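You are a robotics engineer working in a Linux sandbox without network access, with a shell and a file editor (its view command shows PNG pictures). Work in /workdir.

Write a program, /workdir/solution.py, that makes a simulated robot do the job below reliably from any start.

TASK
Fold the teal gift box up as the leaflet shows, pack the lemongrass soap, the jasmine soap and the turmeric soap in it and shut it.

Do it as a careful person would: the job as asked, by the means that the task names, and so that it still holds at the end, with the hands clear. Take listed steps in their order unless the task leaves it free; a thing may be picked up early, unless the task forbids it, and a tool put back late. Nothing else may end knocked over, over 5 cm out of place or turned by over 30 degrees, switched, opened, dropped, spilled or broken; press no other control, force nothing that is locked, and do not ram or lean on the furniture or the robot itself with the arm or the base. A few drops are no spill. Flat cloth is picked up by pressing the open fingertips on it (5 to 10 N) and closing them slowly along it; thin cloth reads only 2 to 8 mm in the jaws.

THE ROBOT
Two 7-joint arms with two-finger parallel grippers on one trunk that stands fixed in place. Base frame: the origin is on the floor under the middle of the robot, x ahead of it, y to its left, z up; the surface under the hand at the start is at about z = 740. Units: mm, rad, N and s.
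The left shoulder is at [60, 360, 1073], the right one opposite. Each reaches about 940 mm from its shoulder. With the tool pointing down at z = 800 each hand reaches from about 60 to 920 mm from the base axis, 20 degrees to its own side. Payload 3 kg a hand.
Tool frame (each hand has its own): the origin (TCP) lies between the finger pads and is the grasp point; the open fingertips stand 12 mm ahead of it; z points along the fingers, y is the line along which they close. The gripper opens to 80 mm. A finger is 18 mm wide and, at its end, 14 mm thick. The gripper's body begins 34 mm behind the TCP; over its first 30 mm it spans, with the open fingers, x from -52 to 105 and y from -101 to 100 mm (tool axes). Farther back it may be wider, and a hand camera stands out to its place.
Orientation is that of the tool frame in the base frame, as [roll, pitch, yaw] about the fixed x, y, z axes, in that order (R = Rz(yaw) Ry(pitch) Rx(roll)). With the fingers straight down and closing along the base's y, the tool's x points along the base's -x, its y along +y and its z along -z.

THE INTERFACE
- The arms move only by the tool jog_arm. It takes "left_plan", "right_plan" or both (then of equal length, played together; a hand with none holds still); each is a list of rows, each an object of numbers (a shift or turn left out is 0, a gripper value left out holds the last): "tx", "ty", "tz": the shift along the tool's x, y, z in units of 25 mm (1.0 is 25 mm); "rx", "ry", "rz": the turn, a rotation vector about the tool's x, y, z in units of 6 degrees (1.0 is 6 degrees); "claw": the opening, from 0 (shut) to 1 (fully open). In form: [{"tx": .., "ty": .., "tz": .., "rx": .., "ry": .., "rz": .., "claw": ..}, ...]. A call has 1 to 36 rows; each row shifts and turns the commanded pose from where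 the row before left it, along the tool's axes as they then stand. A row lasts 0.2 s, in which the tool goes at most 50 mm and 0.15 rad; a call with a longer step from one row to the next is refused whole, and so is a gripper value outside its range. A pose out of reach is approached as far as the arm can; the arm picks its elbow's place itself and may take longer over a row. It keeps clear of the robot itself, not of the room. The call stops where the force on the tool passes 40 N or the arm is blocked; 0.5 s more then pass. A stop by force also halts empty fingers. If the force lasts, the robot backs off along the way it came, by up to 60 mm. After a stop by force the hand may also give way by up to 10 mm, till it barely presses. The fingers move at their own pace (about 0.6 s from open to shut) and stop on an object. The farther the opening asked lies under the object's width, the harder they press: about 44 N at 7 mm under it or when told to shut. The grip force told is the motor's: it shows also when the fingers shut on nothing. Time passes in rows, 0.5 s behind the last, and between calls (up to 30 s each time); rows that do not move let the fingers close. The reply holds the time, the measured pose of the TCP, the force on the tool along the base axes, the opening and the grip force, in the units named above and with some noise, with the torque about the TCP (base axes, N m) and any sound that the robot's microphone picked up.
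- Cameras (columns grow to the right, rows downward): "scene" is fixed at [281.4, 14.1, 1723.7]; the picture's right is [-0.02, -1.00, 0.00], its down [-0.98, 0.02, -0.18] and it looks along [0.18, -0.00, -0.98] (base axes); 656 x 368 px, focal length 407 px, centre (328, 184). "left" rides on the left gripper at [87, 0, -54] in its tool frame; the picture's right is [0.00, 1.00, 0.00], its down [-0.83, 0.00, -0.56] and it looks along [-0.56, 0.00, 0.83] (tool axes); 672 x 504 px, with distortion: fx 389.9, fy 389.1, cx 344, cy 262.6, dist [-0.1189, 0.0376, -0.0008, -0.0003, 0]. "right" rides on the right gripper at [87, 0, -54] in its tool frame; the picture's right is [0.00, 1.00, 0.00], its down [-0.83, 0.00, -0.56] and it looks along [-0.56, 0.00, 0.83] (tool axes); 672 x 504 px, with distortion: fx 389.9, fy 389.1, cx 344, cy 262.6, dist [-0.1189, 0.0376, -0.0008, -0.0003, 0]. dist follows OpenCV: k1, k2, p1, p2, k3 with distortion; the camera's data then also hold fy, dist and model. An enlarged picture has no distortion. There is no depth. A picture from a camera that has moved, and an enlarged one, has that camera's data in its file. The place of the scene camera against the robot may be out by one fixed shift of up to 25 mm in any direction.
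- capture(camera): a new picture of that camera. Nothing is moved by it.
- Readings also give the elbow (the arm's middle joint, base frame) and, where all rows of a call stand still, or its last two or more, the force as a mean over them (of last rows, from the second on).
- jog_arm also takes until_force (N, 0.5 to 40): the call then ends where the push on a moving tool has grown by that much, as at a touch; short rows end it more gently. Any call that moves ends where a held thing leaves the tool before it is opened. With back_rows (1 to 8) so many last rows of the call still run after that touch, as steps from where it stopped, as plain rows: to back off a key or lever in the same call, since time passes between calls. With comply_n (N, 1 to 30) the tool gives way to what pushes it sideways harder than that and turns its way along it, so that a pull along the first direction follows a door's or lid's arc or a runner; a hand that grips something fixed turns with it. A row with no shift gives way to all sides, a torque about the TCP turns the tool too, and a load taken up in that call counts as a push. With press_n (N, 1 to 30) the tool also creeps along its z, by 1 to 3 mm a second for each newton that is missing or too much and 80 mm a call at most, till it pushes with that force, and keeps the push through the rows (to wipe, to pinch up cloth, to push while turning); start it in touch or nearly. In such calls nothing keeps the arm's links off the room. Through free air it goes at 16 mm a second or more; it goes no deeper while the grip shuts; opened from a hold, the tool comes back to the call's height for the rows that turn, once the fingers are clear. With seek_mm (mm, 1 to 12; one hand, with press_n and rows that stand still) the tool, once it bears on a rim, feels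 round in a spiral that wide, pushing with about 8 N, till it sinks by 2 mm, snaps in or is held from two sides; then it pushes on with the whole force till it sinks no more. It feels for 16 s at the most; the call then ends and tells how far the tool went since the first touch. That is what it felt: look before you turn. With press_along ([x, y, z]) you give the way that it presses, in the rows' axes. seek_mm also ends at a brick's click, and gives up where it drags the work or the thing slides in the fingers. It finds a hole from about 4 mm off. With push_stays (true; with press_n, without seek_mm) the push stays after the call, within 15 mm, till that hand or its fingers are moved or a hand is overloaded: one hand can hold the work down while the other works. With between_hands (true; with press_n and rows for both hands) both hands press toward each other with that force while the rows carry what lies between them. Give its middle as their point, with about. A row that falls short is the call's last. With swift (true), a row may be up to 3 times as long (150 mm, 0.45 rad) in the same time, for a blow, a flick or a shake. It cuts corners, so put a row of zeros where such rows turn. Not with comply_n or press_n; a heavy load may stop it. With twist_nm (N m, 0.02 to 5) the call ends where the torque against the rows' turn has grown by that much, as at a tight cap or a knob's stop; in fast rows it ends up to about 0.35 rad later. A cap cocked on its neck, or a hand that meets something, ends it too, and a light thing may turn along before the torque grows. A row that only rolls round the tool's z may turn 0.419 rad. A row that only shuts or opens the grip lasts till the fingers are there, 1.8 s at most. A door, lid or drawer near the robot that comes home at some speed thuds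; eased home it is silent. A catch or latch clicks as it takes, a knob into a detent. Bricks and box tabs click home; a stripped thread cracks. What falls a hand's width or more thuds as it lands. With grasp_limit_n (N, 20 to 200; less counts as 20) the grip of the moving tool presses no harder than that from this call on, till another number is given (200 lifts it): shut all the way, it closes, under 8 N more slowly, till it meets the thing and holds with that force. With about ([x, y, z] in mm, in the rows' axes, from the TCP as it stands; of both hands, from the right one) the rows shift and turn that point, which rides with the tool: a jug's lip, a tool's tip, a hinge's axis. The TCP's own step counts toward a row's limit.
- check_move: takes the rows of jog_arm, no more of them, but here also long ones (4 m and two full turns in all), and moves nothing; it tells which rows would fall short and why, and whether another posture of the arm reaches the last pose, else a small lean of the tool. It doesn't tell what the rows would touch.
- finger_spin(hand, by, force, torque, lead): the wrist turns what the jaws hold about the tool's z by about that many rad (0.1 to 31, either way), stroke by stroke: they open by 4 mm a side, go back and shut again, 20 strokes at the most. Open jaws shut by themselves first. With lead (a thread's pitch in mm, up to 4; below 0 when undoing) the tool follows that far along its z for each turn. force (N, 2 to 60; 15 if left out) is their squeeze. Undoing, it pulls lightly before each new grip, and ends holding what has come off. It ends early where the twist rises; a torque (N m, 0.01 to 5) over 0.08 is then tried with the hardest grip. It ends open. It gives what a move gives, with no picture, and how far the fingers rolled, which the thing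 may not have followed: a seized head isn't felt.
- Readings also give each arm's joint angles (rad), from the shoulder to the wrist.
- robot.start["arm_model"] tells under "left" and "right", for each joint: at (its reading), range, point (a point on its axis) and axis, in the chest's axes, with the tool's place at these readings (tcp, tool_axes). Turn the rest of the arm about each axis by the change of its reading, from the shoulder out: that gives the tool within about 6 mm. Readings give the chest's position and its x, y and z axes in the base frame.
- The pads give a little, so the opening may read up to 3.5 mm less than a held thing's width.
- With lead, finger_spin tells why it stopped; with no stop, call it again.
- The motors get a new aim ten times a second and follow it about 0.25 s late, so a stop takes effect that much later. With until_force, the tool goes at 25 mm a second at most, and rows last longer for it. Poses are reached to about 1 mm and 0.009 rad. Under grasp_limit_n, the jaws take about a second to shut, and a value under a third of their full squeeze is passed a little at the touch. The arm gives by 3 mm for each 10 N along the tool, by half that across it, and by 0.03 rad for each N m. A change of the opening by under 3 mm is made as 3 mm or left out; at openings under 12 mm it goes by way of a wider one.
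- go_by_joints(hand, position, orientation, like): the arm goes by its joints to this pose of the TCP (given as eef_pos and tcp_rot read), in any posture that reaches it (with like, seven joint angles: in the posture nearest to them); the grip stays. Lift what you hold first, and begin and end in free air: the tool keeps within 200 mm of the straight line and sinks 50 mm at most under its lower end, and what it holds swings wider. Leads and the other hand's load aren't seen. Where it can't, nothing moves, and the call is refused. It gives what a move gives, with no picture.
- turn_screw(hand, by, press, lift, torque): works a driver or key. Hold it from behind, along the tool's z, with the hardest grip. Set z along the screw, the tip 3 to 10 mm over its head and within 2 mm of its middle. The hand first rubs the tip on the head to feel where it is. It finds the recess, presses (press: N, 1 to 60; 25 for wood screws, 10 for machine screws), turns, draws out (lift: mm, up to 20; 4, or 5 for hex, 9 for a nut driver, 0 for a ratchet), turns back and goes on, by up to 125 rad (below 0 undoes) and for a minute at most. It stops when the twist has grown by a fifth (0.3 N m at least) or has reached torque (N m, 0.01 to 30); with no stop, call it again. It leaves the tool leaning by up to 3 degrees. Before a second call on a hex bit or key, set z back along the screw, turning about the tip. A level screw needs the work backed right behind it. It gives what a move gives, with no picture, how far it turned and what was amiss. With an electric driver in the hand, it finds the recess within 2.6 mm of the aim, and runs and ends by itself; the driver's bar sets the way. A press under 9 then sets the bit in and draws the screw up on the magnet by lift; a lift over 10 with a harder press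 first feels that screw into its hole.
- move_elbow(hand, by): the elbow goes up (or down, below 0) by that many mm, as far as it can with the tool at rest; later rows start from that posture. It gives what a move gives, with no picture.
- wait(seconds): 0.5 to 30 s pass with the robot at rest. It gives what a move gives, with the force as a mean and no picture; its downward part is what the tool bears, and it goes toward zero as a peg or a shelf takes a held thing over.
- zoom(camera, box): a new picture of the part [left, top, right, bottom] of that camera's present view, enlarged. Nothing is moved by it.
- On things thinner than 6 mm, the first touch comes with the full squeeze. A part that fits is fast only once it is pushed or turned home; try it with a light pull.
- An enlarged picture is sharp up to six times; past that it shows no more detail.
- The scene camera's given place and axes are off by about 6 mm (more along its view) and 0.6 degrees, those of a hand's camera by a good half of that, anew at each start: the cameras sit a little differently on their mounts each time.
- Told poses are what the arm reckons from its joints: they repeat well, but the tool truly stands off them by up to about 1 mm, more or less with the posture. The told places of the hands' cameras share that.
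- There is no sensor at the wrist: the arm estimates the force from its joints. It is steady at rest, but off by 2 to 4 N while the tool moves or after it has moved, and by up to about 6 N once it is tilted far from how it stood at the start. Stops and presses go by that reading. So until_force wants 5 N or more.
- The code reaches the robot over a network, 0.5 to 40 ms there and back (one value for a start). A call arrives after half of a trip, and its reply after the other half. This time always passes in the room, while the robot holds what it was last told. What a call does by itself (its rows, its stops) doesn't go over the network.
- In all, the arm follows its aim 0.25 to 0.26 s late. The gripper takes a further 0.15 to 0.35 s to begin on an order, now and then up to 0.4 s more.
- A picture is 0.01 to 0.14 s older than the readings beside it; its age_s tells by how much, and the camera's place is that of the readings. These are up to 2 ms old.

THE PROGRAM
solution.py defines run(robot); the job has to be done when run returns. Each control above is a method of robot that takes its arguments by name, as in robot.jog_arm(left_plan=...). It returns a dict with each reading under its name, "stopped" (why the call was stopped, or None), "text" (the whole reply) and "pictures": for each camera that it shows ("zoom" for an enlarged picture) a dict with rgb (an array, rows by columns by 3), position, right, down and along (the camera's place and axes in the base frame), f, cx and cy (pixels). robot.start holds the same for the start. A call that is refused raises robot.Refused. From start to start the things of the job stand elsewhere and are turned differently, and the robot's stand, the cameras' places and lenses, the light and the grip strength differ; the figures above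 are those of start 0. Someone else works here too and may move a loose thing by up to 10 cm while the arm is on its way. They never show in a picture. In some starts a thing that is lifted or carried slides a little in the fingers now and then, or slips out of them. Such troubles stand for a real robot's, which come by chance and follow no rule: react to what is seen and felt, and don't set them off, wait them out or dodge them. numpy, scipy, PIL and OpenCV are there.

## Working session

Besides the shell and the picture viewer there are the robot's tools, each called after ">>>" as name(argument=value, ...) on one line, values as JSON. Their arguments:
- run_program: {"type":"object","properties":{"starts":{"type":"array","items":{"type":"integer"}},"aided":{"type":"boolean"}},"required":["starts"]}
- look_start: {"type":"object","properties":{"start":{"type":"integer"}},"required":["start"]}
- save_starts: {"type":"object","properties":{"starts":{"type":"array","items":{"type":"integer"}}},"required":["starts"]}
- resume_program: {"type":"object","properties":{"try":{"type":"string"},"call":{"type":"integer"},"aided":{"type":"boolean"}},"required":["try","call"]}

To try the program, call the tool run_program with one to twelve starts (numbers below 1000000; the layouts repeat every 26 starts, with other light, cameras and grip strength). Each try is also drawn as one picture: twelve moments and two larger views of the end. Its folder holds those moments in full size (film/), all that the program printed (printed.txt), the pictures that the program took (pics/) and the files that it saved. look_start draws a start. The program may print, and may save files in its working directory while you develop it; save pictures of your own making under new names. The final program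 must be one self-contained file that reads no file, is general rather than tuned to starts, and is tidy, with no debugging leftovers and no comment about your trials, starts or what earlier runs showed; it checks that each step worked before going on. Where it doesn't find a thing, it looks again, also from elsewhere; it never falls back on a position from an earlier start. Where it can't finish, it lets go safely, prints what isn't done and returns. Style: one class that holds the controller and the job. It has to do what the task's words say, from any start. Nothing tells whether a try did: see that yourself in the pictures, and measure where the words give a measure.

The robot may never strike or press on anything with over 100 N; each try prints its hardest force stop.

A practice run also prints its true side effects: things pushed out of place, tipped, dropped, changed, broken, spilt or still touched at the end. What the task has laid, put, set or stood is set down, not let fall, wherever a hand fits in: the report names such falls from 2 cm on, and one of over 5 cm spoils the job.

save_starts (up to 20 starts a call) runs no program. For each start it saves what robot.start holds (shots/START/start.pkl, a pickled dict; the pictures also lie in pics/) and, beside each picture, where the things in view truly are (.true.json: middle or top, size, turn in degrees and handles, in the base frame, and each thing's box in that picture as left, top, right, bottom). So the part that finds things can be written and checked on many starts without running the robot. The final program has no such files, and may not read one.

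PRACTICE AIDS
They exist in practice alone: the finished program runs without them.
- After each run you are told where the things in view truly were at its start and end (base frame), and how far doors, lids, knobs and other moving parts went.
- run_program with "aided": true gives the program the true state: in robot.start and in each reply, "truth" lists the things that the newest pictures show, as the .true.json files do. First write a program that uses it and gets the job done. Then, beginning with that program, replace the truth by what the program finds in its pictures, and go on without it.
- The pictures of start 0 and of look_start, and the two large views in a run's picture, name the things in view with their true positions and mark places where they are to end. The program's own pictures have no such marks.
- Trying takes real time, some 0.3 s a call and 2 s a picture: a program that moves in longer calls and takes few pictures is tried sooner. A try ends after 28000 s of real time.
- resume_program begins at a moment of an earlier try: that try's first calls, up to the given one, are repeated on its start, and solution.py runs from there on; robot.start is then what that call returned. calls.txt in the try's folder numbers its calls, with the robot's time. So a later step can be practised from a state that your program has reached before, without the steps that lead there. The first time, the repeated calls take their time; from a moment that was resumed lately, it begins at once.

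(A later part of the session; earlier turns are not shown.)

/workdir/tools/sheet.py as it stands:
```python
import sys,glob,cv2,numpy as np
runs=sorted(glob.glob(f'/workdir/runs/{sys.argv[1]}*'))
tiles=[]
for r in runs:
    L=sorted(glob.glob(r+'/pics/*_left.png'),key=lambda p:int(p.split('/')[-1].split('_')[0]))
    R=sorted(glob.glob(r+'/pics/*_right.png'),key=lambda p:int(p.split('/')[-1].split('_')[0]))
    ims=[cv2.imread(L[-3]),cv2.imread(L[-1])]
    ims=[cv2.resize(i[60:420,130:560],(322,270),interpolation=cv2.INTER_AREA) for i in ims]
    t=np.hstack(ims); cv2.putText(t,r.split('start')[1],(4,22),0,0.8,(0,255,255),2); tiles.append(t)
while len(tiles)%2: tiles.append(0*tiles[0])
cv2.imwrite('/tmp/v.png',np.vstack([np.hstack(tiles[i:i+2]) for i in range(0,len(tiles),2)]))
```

>>> run_program(starts=[228,229,230,231,232,233,234,235])

```text
start 228: the program ran to its end; ended at 1156 s after 527 calls; force stops 0; side effects: none; picture: runs/098_start228/film.png
truly, at the start (base frame, mm): teal gift box middle [411.0, -29.0, 741.0], turned -110.0 degrees; lemongrass soap middle [629.0, 75.0, 752.0], turned 4.0 degrees; teal gift box inside top [413.0, -29.0, 743.0], turned -110.0 degrees; jasmine soap middle [507.0, 219.0, 752.0], turned -115.0 degrees; turmeric soap middle [613.0, -371.0, 752.0], turned -60.0 degrees; teal gift box right lid wing middle [526.0, -182.0, 741.0], turned to 0.0 degrees (shut 90.0, open 0.0); teal gift box right back ear middle [449.0, -165.0, 741.0], turned to 0.0 degrees (shut 90.0, open 0.0); teal gift box right side middle [373.0, -138.0, 741.0], turned to 0.0 degrees (shut 90.0, open 0.0); teal gift box left back ear middle [526.0, 54.0, 741.0], turned to 0.0 degrees (shut 90.0, open 0.0); teal gift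 box left side middle [450.0, 81.0, 741.0], turned to 0.0 degrees (shut 90.0, open 0.0); teal gift box lid middle [560.0, -81.0, 741.0], turned to -0.0 degrees (shut 90.0, open 0.0); teal gift box back wall middle [488.0, -56.0, 741.0], turned to -0.0 degrees (shut 90.0, open 0.0); teal gift box left lid wing middle [597.0, 18.0, 741.0], turned to 0.0 degrees (shut 90.0, open 0.0); teal gift box lid flap middle [627.0, -105.0, 741.0], turned to 0.0 degrees (shut 90.0, open 0.0); teal gift box left front ear middle [372.0, 108.0, 741.0], turned to 0.0 degrees (shut 90.0, open 0.0); teal gift box right front ear middle [295.0, -110.0, 741.0], turned to 0.0 degrees (shut 90.0, open 0.0)
truly, at the end (base frame, mm): teal gift box middle [391.0, 2.0, 741.0], turned -93.0 degrees; teal gift box inside top [393.0, 2.0, 743.0], turned -93.0 degrees; teal gift box left lid wing middle [401.0, 93.0, 765.0], turned to 93.7 degrees (shut 90.0, open 0.0); teal gift box right lid wing middle [390.0, -89.0, 765.0], turned to 94.7 degrees (shut 90.0, open 0.0); teal gift box left side middle [397.0, 99.0, 761.0], turned to 89.3 degrees (shut 90.0, open 0.0); teal gift box right side middle [385.0, -95.0, 761.0], turned to 89.3 degrees (shut 90.0, open 0.0); teal gift box lid middle [398.0, 2.0, 779.0], turned to 94.3 degrees (shut 90.0, open 0.0); teal gift box back wall middle [453.0, -2.0, 761.0], turned to 86.9 degrees (shut 90.0, open 0.0); teal gift box wall top middle [332.0, 5.0, 781.0], turned to 82.6 degrees (shut 90.0, open 0.0); teal gift box lid flap middle [341.0, 5.0, 763.0], turned to 85.0 degrees (shut 90.0, open 0.0); teal gift box inner wall middle [336.0, 5.0, 762.0], turned to 96.3 degrees (shut 90.0, open 0.0); teal gift box front wall middle [329.0, 6.0, 761.0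], turned to 89.3 degrees (shut 90.0, open 0.0); leaflet middle [835.0, -151.0, 873.0], turned -91.0 degrees
truly, parts that move: teal gift box right lid wing turns from 90 (shut) to 0 (open) degrees: 0 at the start, 0 to 161 on the way, 94.7 at the end; teal gift box right back ear turns from 90 (shut) to 0 (open) degrees: 0 at the start, -35.1 to 145.9 on the way, 89.5 at the end; teal gift box right side turns from 90 (shut) to 0 (open) degrees: 0 at the start, 0 to 148.1 on the way, 89.3 at the end; teal gift box left back ear turns from 90 (shut) to 0 (open) degrees: 0 at the start, -28.9 to 145.2 on the way, 89.5 at the end; teal gift box left side turns from 90 (shut) to 0 (open) degrees: 0 at the start, 0 to 146.6 on the way, 89.3 at the end; teal gift box lid turns from 90 (shut) to 0 (open) degrees: -0 at the start, -0.3 to 94.3 on the way, 94.3 at the end; teal gift box back wall turns from 90 (shut) to 0 (open) degrees: -0 at the start, -0.1 to 90.6 on the way, 86.9 at the end; teal gift box left lid wing turns from 90 (shut) to 0 (open) degrees: 0 at the start, 0 to 159.1 on the way, 93.7 at the end
The box is folded, packed and shut.

start 229: the program ran to its end; ended at 1172 s after 529 calls; force stops 0; side effects: none; picture: runs/098_start229/film.png
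truly, at the start (base frame, mm): teal gift box middle [518.0, -179.0, 741.0], turned -106.0 degrees; lemongrass soap middle [706.0, 102.0, 752.0], turned -33.0 degrees; teal gift box inside top [519.0, -179.0, 743.0], turned -106.0 degrees; jasmine soap middle [465.0, 70.0, 752.0], turned -96.0 degrees; turmeric soap middle [452.0, -456.0, 752.0], turned -145.0 degrees; teal gift box right back ear middle [563.0, -312.0, 741.0], turned to 0.0 degrees (shut 90.0, open 0.0); teal gift box right side middle [486.0, -290.0, 741.0], turned to 0.0 degrees (shut 90.0, open 0.0); teal gift box right lid wing middle [642.0, -325.0, 741.0], turned to 0.0 degrees (shut 90.0, open 0.0); teal gift box right front ear middle [407.0, -268.0, 741.0], turned to 0.0 degrees (shut 90.0, open 0.0); teal gift box left side middle [550.0, -67.0, 741.0], turned to 0.0 degrees (shut 90.0, open 0.0); teal gift box left front ear middle [470.0, -45.0, 741.0], turned to 0.0 degrees (shut 90.0, open 0.0); teal gift box left back ear middle [627.0, -89.0, 741.0], turned to 0.0 degrees (shut 90.0, open 0.0); teal gift box back wall middle [596.0, -201.0, 741.0], turned to -0.0 degrees (shut 90.0, open 0.0); teal gift box lid middle [669.0, -222.0, 741.0], turned to -0.0 degrees (shut 90.0, open 0.0); teal gift box front wall middle [440.0, -156.0, 741.0], turned to -0.0 degrees (shut 90.0, open 0.0); teal gift box wall top middle [418.0, -150.0, 741.0], turned to -0.0 degrees (shut 90.0, open 0.0)
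truly, at the end (base frame, mm): teal gift box middle [438.0, 5.0, 741.0], turned -96.0 degrees; teal gift box inside top [439.0, 4.0, 743.0], turned -96.0 degrees; teal gift box left lid wing middle [452.0, 95.0, 765.0], turned to 92.9 degrees (shut 90.0, open 0.0); teal gift box left side middle [447.0, 101.0, 761.0], turned to 89.6 degrees (shut 90.0, open 0.0); teal gift box right lid wing middle [433.0, -87.0, 765.0], turned to 92.0 degrees (shut 90.0, open 0.0); teal gift box right side middle [428.0, -92.0, 761.0], turned to 89.6 degrees (shut 90.0, open 0.0); teal gift box lid middle [445.0, 4.0, 779.0], turned to 94.6 degrees (shut 90.0, open 0.0); teal gift box wall top middle [379.0, 11.0, 781.0], turned to 83.2 degrees (shut 90.0, open 0.0); teal gift box back wall middle [500.0, -2.0, 761.0], turned to 86.8 degrees (shut 90.0, open 0.0); teal gift box lid flap middle [388.0, 10.0, 762.0], turned to 84.8 degrees (shut 90.0, open 0.0); teal gift box inner wall middle [383.0, 10.0, 762.0], turned to 95.7 degrees (shut 90.0, open 0.0); teal gift box front wall middle [376.0, 11.0, 761.0], turned to 89.2 degrees (shut 90.0, open 0.0); leaflet middle [885.0, -128.0, 873.0], turned -96.0 degrees
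truly, parts that move: teal gift box right back ear turns from 90 (shut) to 0 (open) degrees: 0 at the start, -35 to 145.8 on the way, 89.2 at the end; teal gift box right side turns from 90 (shut) to 0 (open) degrees: 0 at the start, 0 to 148 on the way, 89.6 at the end; teal gift box right lid wing turns from 90 (shut) to 0 (open) degrees: 0 at the start, 0 to 156.5 on the way, 92 at the end; teal gift box right front ear turns from 90 (shut) to 0 (open) degrees: 0 at the start, -35.1 to 145.1 on the way, 89.5 at the end; teal gift box left side turns from 90 (shut) to 0 (open) degrees: 0 at the start, 0 to 148.4 on the way, 89.6 at the end; teal gift box left front ear turns from 90 (shut) to 0 (open) degrees: 0 at the start, -36.5 to 145.3 on the way, 89.5 at the end; teal gift box left back ear turns from 90 (shut) to 0 (open) degrees: 0 at the start, -36.5 to 145.4 on the way, 89.2 at the end; teal gift box back wall turns from 90 (shut) to 0 (open) degrees: -0 at the start, -0.1 to 90.6 on the way, 86.8 at the end
The box is folded, packed and shut.

start 230: the program ran to its end; ended at 1098 s after 486 calls; force stops 0; side effects: none; picture: runs/098_start230/film.png
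truly, at the start (base frame, mm): teal gift box middle [331.0, -62.0, 741.0], turned -89.0 degrees; lemongrass soap middle [368.0, 156.0, 752.0], turned 172.0 degrees; teal gift box inside top [333.0, -62.0, 743.0], turned -89.0 degrees; jasmine soap middle [498.0, 189.0, 752.0], turned -88.0 degrees; turmeric soap middle [258.0, -241.0, 752.0], turned 23.0 degrees; teal gift box right lid wing middle [493.0, -166.0, 741.0], turned to 0.0 degrees (shut 90.0, open 0.0); teal gift box lid flap middle [560.0, -58.0, 741.0], turned to 0.0 degrees (shut 90.0, open 0.0); teal gift box right back ear middle [414.0, -177.0, 741.0], turned to 0.0 degrees (shut 90.0, open 0.0); leaflet middle [786.0, 66.0, 873.0], turned -90.0 degrees; teal gift box lid middle [488.0, -60.0, 741.0], turned to -0.0 degrees (shut 90.0, open 0.0); teal gift box back wall middle [412.0, -61.0, 741.0], turned to -0.0 degrees (shut 90.0, open 0.0); teal gift box right side middle [333.0, -178.0, 741.0], turned to 0.0 degrees (shut 90.0, open 0.0); teal gift box left lid wing middle [489.0, 47.0, 741.0], turned to 0.0 degrees (shut 90.0, open 0.0); teal gift box right front ear middle [251.0, -179.0, 741.0], turned to 0.0 degrees (shut 90.0, open 0.0); teal gift box left back ear middle [410.0, 55.0, 741.0], turned to 0.0 degrees (shut 90.0, open 0.0)
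truly, at the end (base frame, mm): teal gift box middle [347.0, 0.0, 741.0], turned -93.0 degrees; teal gift box inside top [348.0, 0.0, 743.0], turned -93.0 degrees; teal gift box left lid wing middle [356.0, 90.0, 765.0], turned to 94.0 degrees (shut 90.0, open 0.0); teal gift box right lid wing middle [347.0, -92.0, 765.0], turned to 93.9 degrees (shut 90.0, open 0.0); teal gift box left side middle [351.0, 96.0, 761.0], turned to 89.3 degrees (shut 90.0, open 0.0); teal gift box right side middle [342.0, -97.0, 761.0], turned to 89.3 degrees (shut 90.0, open 0.0); teal gift box lid middle [354.0, -1.0, 779.0], turned to 94.6 degrees (shut 90.0, open 0.0); teal gift box back wall middle [409.0, -3.0, 761.0], turned to 86.9 degrees (shut 90.0, open 0.0); teal gift box wall top middle [288.0, 2.0, 781.0], turned to 85.4 degrees (shut 90.0, open 0.0); teal gift box lid flap middle [297.0, 2.0, 762.0], turned to 84.7 degrees (shut 90.0, open 0.0); teal gift box inner wall middle [292.0, 2.0, 762.0], turned to 93.5 degrees (shut 90.0, open 0.0); teal gift box front wall middle [285.0, 3.0, 761.0], turned to 89.2 degrees (shut 90.0, open 0.0); leaflet middle [786.0, 66.0, 873.0], turned -90.0 degrees
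truly, parts that move: teal gift box right lid wing turns from 90 (shut) to 0 (open) degrees: 0 at the start, 0 to 159.6 on the way, 93.9 at the end; teal gift box lid flap turns from 90 (shut) to 0 (open) degrees: 0 at the start, 0 to 106.4 on the way, 84.7 at the end; teal gift box right back ear turns from 90 (shut) to 0 (open) degrees: 0 at the start, -34.2 to 145.3 on the way, 89.3 at the end; teal gift box lid turns from 90 (shut) to 0 (open) degrees: -0 at the start, -0.3 to 94.6 on the way, 94.6 at the end; teal gift box back wall turns from 90 (shut) to 0 (open) degrees: -0 at the start, -0.1 to 90.7 on the way, 86.9 at the end; teal gift box right side turns from 90 (shut) to 0 (open) degrees: 0 at the start, 0 to 147.8 on the way, 89.3 at the end; teal gift box left lid wing turns from 90 (shut) to 0 (open) degrees: 0 at the start, 0 to 159.5 on the way, 94 at the end; teal gift box right front ear turns from 90 (shut) to 0 (open) degrees: 0 at the start, -34.3 to 145.9 on the way, 89.5 at the end
The box is folded, packed and shut.

start 231: the program ran to its end; ended at 1183 s after 521 calls; force stops 1, the hardest at 44 N; side effects: none; picture: runs/098_start231/film.png
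truly, at the start (base frame, mm): teal gift box middle [389.0, -9.0, 741.0], turned -99.0 degrees; lemongrass soap middle [386.0, 365.0, 752.0], turned -115.0 degrees; teal gift box inside top [391.0, -9.0, 743.0], turned -99.0 degrees; jasmine soap middle [497.0, 265.0, 752.0], turned 127.0 degrees; turmeric soap middle [468.0, -222.0, 752.0], turned -10.0 degrees; leaflet middle [737.0, -106.0, 873.0], turned -100.0 degrees; teal gift box lid flap middle [616.0, -44.0, 741.0], turned to 0.0 degrees (shut 90.0, open 0.0); teal gift box right lid wing middle [531.0, -138.0, 741.0], turned to 0.0 degrees (shut 90.0, open 0.0); teal gift box lid middle [545.0, -33.0, 741.0], turned to -0.0 degrees (shut 90.0, open 0.0); teal gift box right back ear middle [451.0, -136.0, 741.0], turned to 0.0 degrees (shut 90.0, open 0.0); teal gift box back wall middle [470.0, -21.0, 741.0], turned to -0.0 degrees (shut 90.0, open 0.0); teal gift box left lid wing middle [564.0, 72.0, 741.0], turned to 0.0 degrees (shut 90.0, open 0.0); teal gift box left back ear middle [487.0, 93.0, 741.0], turned to 0.0 degrees (shut 90.0, open 0.0); teal gift box right side middle [372.0, -124.0, 741.0], turned to 0.0 degrees (shut 90.0, open 0.0); teal gift box left side middle [407.0, 106.0, 741.0], turned to 0.0 degrees (shut 90.0, open 0.0); teal gift box left front ear middle [326.0, 118.0, 741.0], turned to 0.0 degrees (shut 90.0, open 0.0)
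truly, at the end (base frame, mm): teal gift box middle [346.0, 0.0, 741.0], turned -93.0 degrees; teal gift box inside top [348.0, 0.0, 743.0], turned -93.0 degrees; teal gift box left lid wing middle [356.0, 90.0, 765.0], turned to 94.4 degrees (shut 90.0, open 0.0); teal gift box right lid wing middle [346.0, -91.0, 765.0], turned to 95.0 degrees (shut 90.0, open 0.0); teal gift box left side middle [352.0, 96.0, 761.0], turned to 89.6 degrees (shut 90.0, open 0.0); teal gift box right side middle [341.0, -97.0, 761.0], turned to 89.4 degrees (shut 90.0, open 0.0); teal gift box lid middle [353.0, -1.0, 779.0], turned to 94.7 degrees (shut 90.0, open 0.0); teal gift box back wall middle [409.0, -4.0, 761.0], turned to 86.9 degrees (shut 90.0, open 0.0); teal gift box wall top middle [288.0, 3.0, 781.0], turned to 86.0 degrees (shut 90.0, open 0.0); teal gift box lid flap middle [296.0, 3.0, 762.0], turned to 84.6 degrees (shut 90.0, open 0.0); teal gift box inner wall middle [292.0, 3.0, 762.0], turned to 92.9 degrees (shut 90.0, open 0.0); teal gift box front wall middle [285.0, 3.0, 761.0], turned to 89.2 degrees (shut 90.0, open 0.0); leaflet middle [737.0, -106.0, 873.0], turned -100.0 degrees
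truly, parts that move: teal gift box lid flap turns from 90 (shut) to 0 (open) degrees: 0 at the start, 0 to 105.7 on the way, 84.6 at the end; teal gift box right lid wing turns from 90 (shut) to 0 (open) degrees: 0 at the start, 0 to 161.5 on the way, 95 at the end; teal gift box lid turns from 90 (shut) to 0 (open) degrees: -0 at the start, -0.2 to 94.7 on the way, 94.7 at the end; teal gift box right back ear turns from 90 (shut) to 0 (open) degrees: 0 at the start, -40.9 to 145.1 on the way, 89.2 at the end; teal gift box back wall turns from 90 (shut) to 0 (open) degrees: -0 at the start, -0.1 to 90.7 on the way, 86.9 at the end; teal gift box left lid wing turns from 90 (shut) to 0 (open) degrees: 0 at the start, 0 to 160.3 on the way, 94.4 at the end; teal gift box left back ear turns from 90 (shut) to 0 (open) degrees: 0 at the start, -43.4 to 145.5 on the way, 89.2 at the end; teal gift box right side turns from 90 (shut) to 0 (open) degrees: 0 at the start, 0 to 149.4 on the way, 89.4 at the end
Trying again: stopped in row 9 (right hand): the force on the tool passed its limit at 44 N (the readings are from after the stop); the commanded pose is now the measured one
Trying again: a pose is out of reach
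The box is folded, packed and shut.

start 232: the program ran to its end; ended at 1301 s after 595 calls; force stops 0; side effects: none; picture: runs/098_start232/film.png
truly, at the start (base frame, mm): teal gift box middle [502.0, -13.0, 741.0], turned 87.0 degrees; lemongrass soap middle [520.0, 193.0, 752.0], turned -78.0 degrees; teal gift box inside top [500.0, -13.0, 743.0], turned 87.0 degrees; jasmine soap middle [378.0, 224.0, 752.0], turned -88.0 degrees; turmeric soap middle [679.0, -290.0, 752.0], turned 27.0 degrees; teal gift box left front ear middle [579.0, -133.0, 741.0], turned to -0.0 degrees (shut 90.0, open 0.0); teal gift box left side middle [496.0, -129.0, 741.0], turned to 0.0 degrees (shut 90.0, open 0.0); teal gift box left back ear middle [416.0, -125.0, 741.0], turned to 0.0 degrees (shut 90.0, open 0.0); teal gift box front wall middle [583.0, -17.0, 741.0], turned to -0.0 degrees (shut 90.0, open 0.0); teal gift box wall top middle [606.0, -18.0, 741.0], turned to -0.0 degrees (shut 90.0, open 0.0); teal gift box inner wall middle [628.0, -19.0, 741.0], turned to -0.0 degrees (shut 90.0, open 0.0); leaflet middle [872.0, -81.0, 873.0], turned -89.0 degrees; teal gift box right front ear middle [589.0, 99.0, 741.0], turned to -0.0 degrees (shut 90.0, open 0.0); teal gift box left lid wing middle [337.0, -112.0, 741.0], turned to 0.0 degrees (shut 90.0, open 0.0); teal gift box right side middle [507.0, 103.0, 741.0], turned to 0.0 degrees (shut 90.0, open 0.0); teal gift box back wall middle [420.0, -9.0, 741.0], turned to -0.0 degrees (shut 90.0, open 0.0)
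truly, at the end (base frame, mm): teal gift box middle [423.0, 1.0, 741.0], turned -93.0 degrees; teal gift box inside top [424.0, 1.0, 743.0], turned -93.0 degrees; teal gift box left lid wing middle [432.0, 92.0, 764.0], turned to 92.6 degrees (shut 90.0, open 0.0); teal gift box right lid wing middle [423.0, -90.0, 764.0], turned to 94.2 degrees (shut 90.0, open 0.0); teal gift box left side middle [427.0, 98.0, 761.0], turned to 89.4 degrees (shut 90.0, open 0.0); teal gift box right side middle [418.0, -96.0, 761.0], turned to 89.4 degrees (shut 90.0, open 0.0); teal gift box lid middle [430.0, 1.0, 779.0], turned to 94.9 degrees (shut 90.0, open 0.0); teal gift box back wall middle [485.0, -2.0, 761.0], turned to 86.9 degrees (shut 90.0, open 0.0); teal gift box wall top middle [364.0, 4.0, 781.0], turned to 86.5 degrees (shut 90.0, open 0.0); teal gift box lid flap middle [372.0, 3.0, 762.0], turned to 84.5 degrees (shut 90.0, open 0.0); teal gift box inner wall middle [368.0, 4.0, 762.0], turned to 92.5 degrees (shut 90.0, open 0.0); teal gift box front wall middle [361.0, 4.0, 761.0], turned to 89.2 degrees (shut 90.0, open 0.0); leaflet middle [872.0, -81.0, 873.0], turned -89.0 degrees
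truly, parts that move: teal gift box left front ear turns from 90 (shut) to 0 (open) degrees: -0 at the start, -29.9 to 145.6 on the way, 89.5 at the end; teal gift box left side turns from 90 (shut) to 0 (open) degrees: 0 at the start, 0 to 146.9 on the way, 89.4 at the end; teal gift box left back ear turns from 90 (shut) to 0 (open) degrees: 0 at the start, -29.8 to 145.2 on the way, 89.4 at the end; teal gift box front wall turns from 90 (shut) to 0 (open) degrees: -0 at the start, -0 to 90.7 on the way, 89.2 at the end; teal gift box wall top turns from 90 (shut) to 0 (open) degrees: -0 at the start, -0 to 97.5 on the way, 86.5 at the end; teal gift box inner wall turns from 90 (shut) to 0 (open) degrees: -0 at the start, -1.2 to 109.5 on the way, 92.5 at the end; teal gift box right front ear turns from 90 (shut) to 0 (open) degrees: -0 at the start, -32.3 to 145.2 on the way, 89.5 at the end; teal gift box left lid wing turns from 90 (shut) to 0 (open) degrees: 0 at the start, 0 to 157.3 on the way, 92.6 at the end
Trying again: a soap has slipped or met something
The box is folded, packed and shut.

start 233: the program ran to its end; ended at 1077 s after 483 calls; force stops 0; side effects: none; picture: runs/098_start233/film.png
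truly, at the start (base frame, mm): teal gift box middle [573.0, -23.0, 741.0], turned -99.0 degrees; lemongrass soap middle [692.0, 178.0, 752.0], turned 128.0 degrees; teal gift box inside top [574.0, -23.0, 743.0], turned -99.0 degrees; jasmine soap middle [658.0, 277.0, 752.0], turned 98.0 degrees; turmeric soap middle [687.0, -366.0, 752.0], turned 80.0 degrees; teal gift box right back ear middle [634.0, -150.0, 741.0], turned to 0.0 degrees (shut 90.0, open 0.0); teal gift box right side middle [555.0, -138.0, 741.0], turned to 0.0 degrees (shut 90.0, open 0.0); teal gift box right lid wing middle [714.0, -152.0, 741.0], turned to 0.0 degrees (shut 90.0, open 0.0); teal gift box right front ear middle [473.0, -125.0, 741.0], turned to 0.0 degrees (shut 90.0, open 0.0); teal gift box back wall middle [653.0, -35.0, 741.0], turned to -0.0 degrees (shut 90.0, open 0.0); teal gift box lid middle [728.0, -47.0, 741.0], turned to -0.0 degrees (shut 90.0, open 0.0); teal gift box front wall middle [492.0, -10.0, 741.0], turned to -0.0 degrees (shut 90.0, open 0.0); teal gift box left side middle [591.0, 92.0, 741.0], turned to 0.0 degrees (shut 90.0, open 0.0); teal gift box left front ear middle [509.0, 104.0, 741.0], turned to 0.0 degrees (shut 90.0, open 0.0); teal gift box wall top middle [470.0, -7.0, 741.0], turned to -0.0 degrees (shut 90.0, open 0.0); teal gift box lid flap middle [799.0, -58.0, 741.0], turned to 0.0 degrees (shut 90.0, open 0.0)
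truly, at the end (base frame, mm): teal gift box middle [507.0, 0.0, 741.0], turned -94.0 degrees; teal gift box inside top [509.0, 0.0, 743.0], turned -94.0 degrees; teal gift box left lid wing middle [518.0, 90.0, 765.0], turned to 93.1 degrees (shut 90.0, open 0.0); teal gift box right lid wing middle [505.0, -92.0, 765.0], turned to 92.9 degrees (shut 90.0, open 0.0); teal gift box left side middle [514.0, 96.0, 761.0], turned to 89.2 degrees (shut 90.0, open 0.0); teal gift box right side middle [500.0, -97.0, 761.0], turned to 89.2 degrees (shut 90.0, open 0.0); teal gift box right back ear middle [560.0, -79.0, 761.0], turned to 89.3 degrees (shut 90.0, open 0.0); teal gift box lid middle [514.0, -1.0, 779.0], turned to 94.3 degrees (shut 90.0, open 0.0); teal gift box back wall middle [569.0, -5.0, 761.0], turned to 86.8 degrees (shut 90.0, open 0.0); teal gift box wall top middle [448.0, 4.0, 781.0], turned to 85.7 degrees (shut 90.0, open 0.0); teal gift box lid flap middle [457.0, 3.0, 763.0], turned to 85.0 degrees (shut 90.0, open 0.0); teal gift box inner wall middle [452.0, 4.0, 762.0], turned to 93.2 degrees (shut 90.0, open 0.0); teal gift box front wall middle [445.0, 4.0, 761.0], turned to 89.2 degrees (shut 90.0, open 0.0)
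truly, parts that move: teal gift box right back ear turns from 90 (shut) to 0 (open) degrees: 0 at the start, -27.9 to 146.5 on the way, 89.3 at the end; teal gift box right side turns from 90 (shut) to 0 (open) degrees: 0 at the start, 0 to 146.2 on the way, 89.2 at the end; teal gift box right lid wing turns from 90 (shut) to 0 (open) degrees: 0 at the start, 0 to 158.1 on the way, 92.9 at the end; teal gift box right front ear turns from 90 (shut) to 0 (open) degrees: 0 at the start, -27.9 to 144.4 on the way, 89.5 at the end; teal gift box back wall turns from 90 (shut) to 0 (open) degrees: -0 at the start, -0.1 to 90.7 on the way, 86.8 at the end; teal gift box lid turns from 90 (shut) to 0 (open) degrees: -0 at the start, -0.3 to 94.3 on the way, 94.3 at the end; teal gift box front wall turns from 90 (shut) to 0 (open) degrees: -0 at the start, -0 to 90.7 on the way, 89.2 at the end; teal gift box left side turns from 90 (shut) to 0 (open) degrees: 0 at the start, 0 to 145.9 on the way, 89.2 at the end
The box is folded, packed and shut.

start 234: the program ran to its end; ended at 1186 s after 523 calls; force stops 0; side effects: none; picture: runs/098_start234/film.png
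truly, at the start (base frame, mm): teal gift box middle [400.0, 65.0, 741.0], turned -80.0 degrees; lemongrass soap middle [513.0, 276.0, 752.0], turned 161.0 degrees; teal gift box inside top [401.0, 66.0, 743.0], turned -80.0 degrees; jasmine soap middle [374.0, 290.0, 752.0], turned -78.0 degrees; turmeric soap middle [471.0, -196.0, 752.0], turned 174.0 degrees; teal gift box right back ear middle [498.0, -36.0, 741.0], turned to 0.0 degrees (shut 90.0, open 0.0); teal gift box left back ear middle [460.0, 193.0, 741.0], turned to 0.0 degrees (shut 90.0, open 0.0); teal gift box right lid wing middle [575.0, -13.0, 741.0], turned to 0.0 degrees (shut 90.0, open 0.0); teal gift box left side middle [380.0, 180.0, 741.0], turned to 0.0 degrees (shut 90.0, open 0.0); teal gift box right side middle [419.0, -49.0, 741.0], turned to 0.0 degrees (shut 90.0, open 0.0); teal gift box left lid wing middle [540.0, 197.0, 741.0], turned to 0.0 degrees (shut 90.0, open 0.0); teal gift box left front ear middle [299.0, 166.0, 741.0], turned to 0.0 degrees (shut 90.0, open 0.0); teal gift box back wall middle [480.0, 79.0, 741.0], turned to -0.0 degrees (shut 90.0, open 0.0); teal gift box right front ear middle [338.0, -63.0, 741.0], turned to 0.0 degrees (shut 90.0, open 0.0); teal gift box lid middle [555.0, 91.0, 741.0], turned to -0.0 degrees (shut 90.0, open 0.0); teal gift box lid flap middle [625.0, 103.0, 741.0], turned to 0.0 degrees (shut 90.0, open 0.0)
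truly, at the end (base frame, mm): teal gift box middle [350.0, 1.0, 741.0], turned -93.0 degrees; teal gift box inside top [352.0, 1.0, 743.0], turned -93.0 degrees; teal gift box left lid wing middle [359.0, 91.0, 765.0], turned to 94.3 degrees (shut 90.0, open 0.0); teal gift box right lid wing middle [350.0, -90.0, 765.0], turned to 94.0 degrees (shut 90.0, open 0.0); teal gift box left side middle [355.0, 97.0, 761.0], turned to 89.3 degrees (shut 90.0, open 0.0); teal gift box right side middle [345.0, -96.0, 761.0], turned to 89.3 degrees (shut 90.0, open 0.0); teal gift box lid middle [357.0, 0.0, 779.0], turned to 94.7 degrees (shut 90.0, open 0.0); teal gift box back wall middle [412.0, -2.0, 761.0], turned to 86.9 degrees (shut 90.0, open 0.0); teal gift box wall top middle [291.0, 4.0, 781.0], turned to 86.4 degrees (shut 90.0, open 0.0); teal gift box lid flap middle [300.0, 3.0, 762.0], turned to 84.6 degrees (shut 90.0, open 0.0); teal gift box inner wall middle [295.0, 4.0, 762.0], turned to 92.5 degrees (shut 90.0, open 0.0); teal gift box front wall middle [288.0, 4.0, 761.0], turned to 89.2 degrees (shut 90.0, open 0.0); leaflet middle [799.0, 125.0, 873.0], turned -77.0 degrees
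truly, parts that move: teal gift box right back ear turns from 90 (shut) to 0 (open) degrees: 0 at the start, -33.1 to 145.6 on the way, 89.2 at the end; teal gift box left back ear turns from 90 (shut) to 0 (open) degrees: 0 at the start, -39.3 to 145.7 on the way, 89.2 at the end; teal gift box right lid wing turns from 90 (shut) to 0 (open) degrees: 0 at the start, 0 to 159.7 on the way, 94 at the end; teal gift box left side turns from 90 (shut) to 0 (open) degrees: 0 at the start, 0 to 149 on the way, 89.3 at the end; teal gift box right side turns from 90 (shut) to 0 (open) degrees: 0 at the start, 0 to 147.6 on the way, 89.3 at the end; teal gift box left lid wing turns from 90 (shut) to 0 (open) degrees: 0 at the start, 0 to 160.3 on the way, 94.3 at the end; teal gift box left front ear turns from 90 (shut) to 0 (open) degrees: 0 at the start, -39.3 to 145.3 on the way, 89.5 at the end; teal gift box back wall turns from 90 (shut) to 0 (open) degrees: -0 at the start, -0.3 to 90.7 on the way, 86.9 at the end
Trying again: a soap has slipped or met something
The box is folded, packed and shut.

start 235: the program ran to its end; ended at 1224 s after 550 calls; force stops 0; side effects: none; picture: runs/098_start235/film.png
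truly, at the start (base frame, mm): teal gift box middle [489.0, -67.0, 741.0], turned -78.0 degrees; lemongrass soap middle [382.0, 108.0, 752.0], turned -171.0 degrees; teal gift box inside top [491.0, -67.0, 743.0], turned -78.0 degrees; jasmine soap middle [631.0, 248.0, 752.0], turned 22.0 degrees; turmeric soap middle [620.0, -338.0, 752.0], turned 160.0 degrees; teal gift box left lid wing middle [624.0, 69.0, 741.0], turned to 0.0 degrees (shut 90.0, open 0.0); teal gift box left back ear middle [544.0, 63.0, 741.0], turned to 0.0 degrees (shut 90.0, open 0.0); teal gift box right side middle [513.0, -181.0, 741.0], turned to 0.0 degrees (shut 90.0, open 0.0); teal gift box right front ear middle [432.0, -197.0, 741.0], turned to 0.0 degrees (shut 90.0, open 0.0); teal gift box right back ear middle [592.0, -164.0, 741.0], turned to 0.0 degrees (shut 90.0, open 0.0); teal gift box left side middle [466.0, 47.0, 741.0], turned to 0.0 degrees (shut 90.0, open 0.0); teal gift box front wall middle [410.0, -84.0, 741.0], turned to -0.0 degrees (shut 90.0, open 0.0); teal gift box back wall middle [569.0, -51.0, 741.0], turned to -0.0 degrees (shut 90.0, open 0.0); teal gift box wall top middle [387.0, -88.0, 741.0], turned to -0.0 degrees (shut 90.0, open 0.0); teal gift box right lid wing middle [667.0, -139.0, 741.0], turned to 0.0 degrees (shut 90.0, open 0.0); teal gift box inner wall middle [365.0, -93.0, 741.0], turned to 0.0 degrees (shut 90.0, open 0.0)
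truly, at the end (base frame, mm): teal gift box middle [416.0, 0.0, 741.0], turned -92.0 degrees; teal gift box inside top [418.0, 0.0, 743.0], turned -92.0 degrees; teal gift box left lid wing middle [424.0, 91.0, 765.0], turned to 94.0 degrees (shut 90.0, open 0.0); teal gift box right lid wing middle [417.0, -91.0, 765.0], turned to 93.4 degrees (shut 90.0, open 0.0); teal gift box left side middle [420.0, 97.0, 761.0], turned to 89.3 degrees (shut 90.0, open 0.0); teal gift box right side middle [412.0, -96.0, 761.0], turned to 89.3 degrees (shut 90.0, open 0.0); teal gift box left back ear middle [477.0, 72.0, 761.0], turned to 89.3 degrees (shut 90.0, open 0.0); teal gift box lid middle [423.0, 0.0, 779.0], turned to 94.7 degrees (shut 90.0, open 0.0); teal gift box back wall middle [478.0, -2.0, 761.0], turned to 86.9 degrees (shut 90.0, open 0.0); teal gift box wall top middle [357.0, 3.0, 781.0], turned to 84.7 degrees (shut 90.0, open 0.0); teal gift box lid flap middle [366.0, 2.0, 762.0], turned to 84.6 degrees (shut 90.0, open 0.0); teal gift box inner wall middle [361.0, 3.0, 762.0], turned to 94.2 degrees (shut 90.0, open 0.0); teal gift box front wall middle [354.0, 3.0, 761.0], turned to 89.2 degrees (shut 90.0, open 0.0); leaflet middle [864.0, -98.0, 873.0], turned -96.0 degrees
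truly, parts that move: teal gift box left lid wing turns from 90 (shut) to 0 (open) degrees: 0 at the start, 0 to 159.7 on the way, 94 at the end; teal gift box left back ear turns from 90 (shut) to 0 (open) degrees: 0 at the start, -37 to 145.3 on the way, 89.3 at the end; teal gift box right side turns from 90 (shut) to 0 (open) degrees: 0 at the start, 0 to 147.5 on the way, 89.3 at the end; teal gift box right front ear turns from 90 (shut) to 0 (open) degrees: 0 at the start, -32.8 to 145.6 on the way, 89.5 at the end; teal gift box right back ear turns from 90 (shut) to 0 (open) degrees: 0 at the start, -32.8 to 145.5 on the way, 89.3 at the end; teal gift box left side turns from 90 (shut) to 0 (open) degrees: 0 at the start, 0 to 148.5 on the way, 89.3 at the end; teal gift box front wall turns from 90 (shut) to 0 (open) degrees: -0 at the start, -0 to 90.7 on the way, 89.2 at the end; teal gift box back wall turns from 90 (shut) to 0 (open) degrees: -0 at the start, -0.1 to 90.7 on the way, 86.9 at the end
Trying again: a soap has slipped or met something
The box is folded, packed and shut.
```

```bash
cd /workdir && cmp solution.py src/final_097.py && echo same && ./py tools/sheet.py 098 && ./py - <<'E'
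import difflib
def seq(r): return [l.split() for l in open(f'runs/{r}/calls.txt')]
a,b=seq('098_start231'),seq('098_start230')
A,B=[x[3] for x in a],[x[3] for x in b]
for op,i1,i2,j1,j2 in difflib.SequenceMatcher(None,A,B,autojunk=False).get_opcodes():
    if op!='equal': print(op,i1,i2,j1,j2,a[min(i1,len(a)-1)][1])
print([ (x[0],x[1]) for x in a if x[3]=='wait'])
print([ (x[0],x[1]) for x in b if x[3]=='wait'])
E
ls runs/098_start231 runs/098_start231/film; ls runs/098_start231/pics | head -5
```

```text
same
insert 33 33 33 74 52.8
delete 129 131 170 170 290.8
delete 133 145 172 172 303.1
delete 194 245 221 221 440.0
delete 272 274 248 248 627.0
delete 321 324 295 295 761.5
delete 344 347 315 315 819.7
delete 363 366 331 331 860.0
[('78', '153.6'), ('96', '202.1'), ('111', '239.0'), ('126', '274.9'), ('158', '353.4'), ('173', '389.6'), ('243', '557.7'), ('290', '680.8'), ('292', '687.8'), ('318', '751.2'), ('341', '809.5'), ('362', '854.4'), ('383', '894.4'), ('511', '1155.3'), ('514', '1168.7')]
[('119', '235.3'), ('137', '284.1'), ('152', '321.0'), ('167', '356.7'), ('185', '397.0'), ('200', '433.5'), ('264', '592.7'), ('266', '599.7'), ('292', '667.1'), ('312', '721.9'), ('330', '763.2'), ('348', '803.4'), ('476', '1069.8'), ('479', '1083.4')]
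runs/098_start231:
calls.txt
film
film.png
pics
printed.txt
solution.py

runs/098_start231/film:
00_0s.png
01_39s.png
02_76s.png
03_125s.png
04_183s.png
05_260s.png
06_412s.png
07_568s.png
08_759s.png
09_893s.png
10_1042s.png
11_1183s.png
000_left.json
000_left.png
000_right.json
000_right.png
000_scene.json
```

View /tmp/v.png

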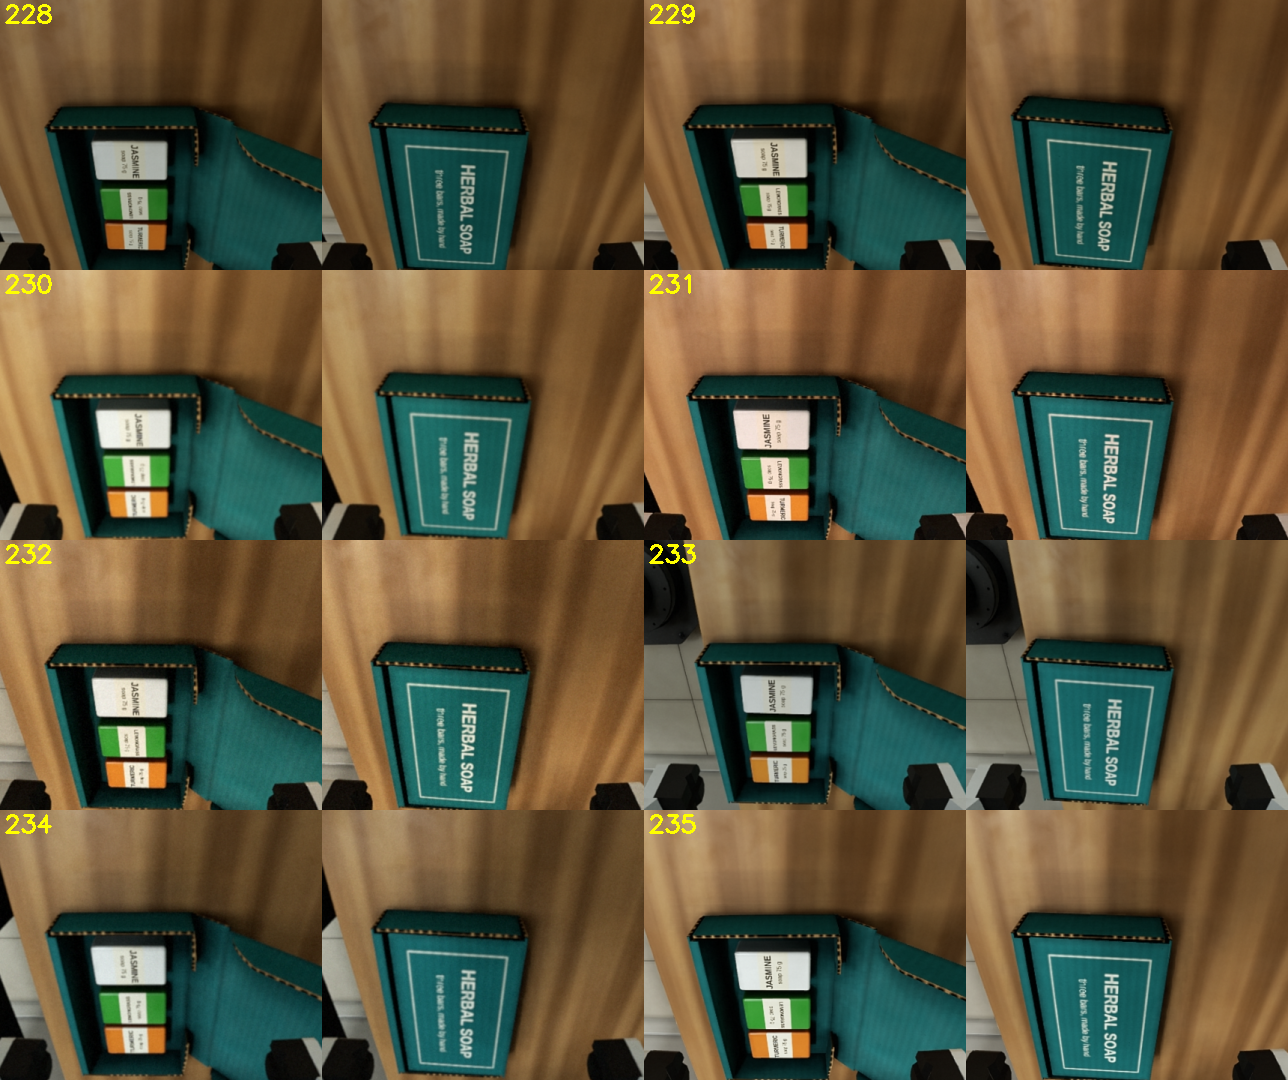

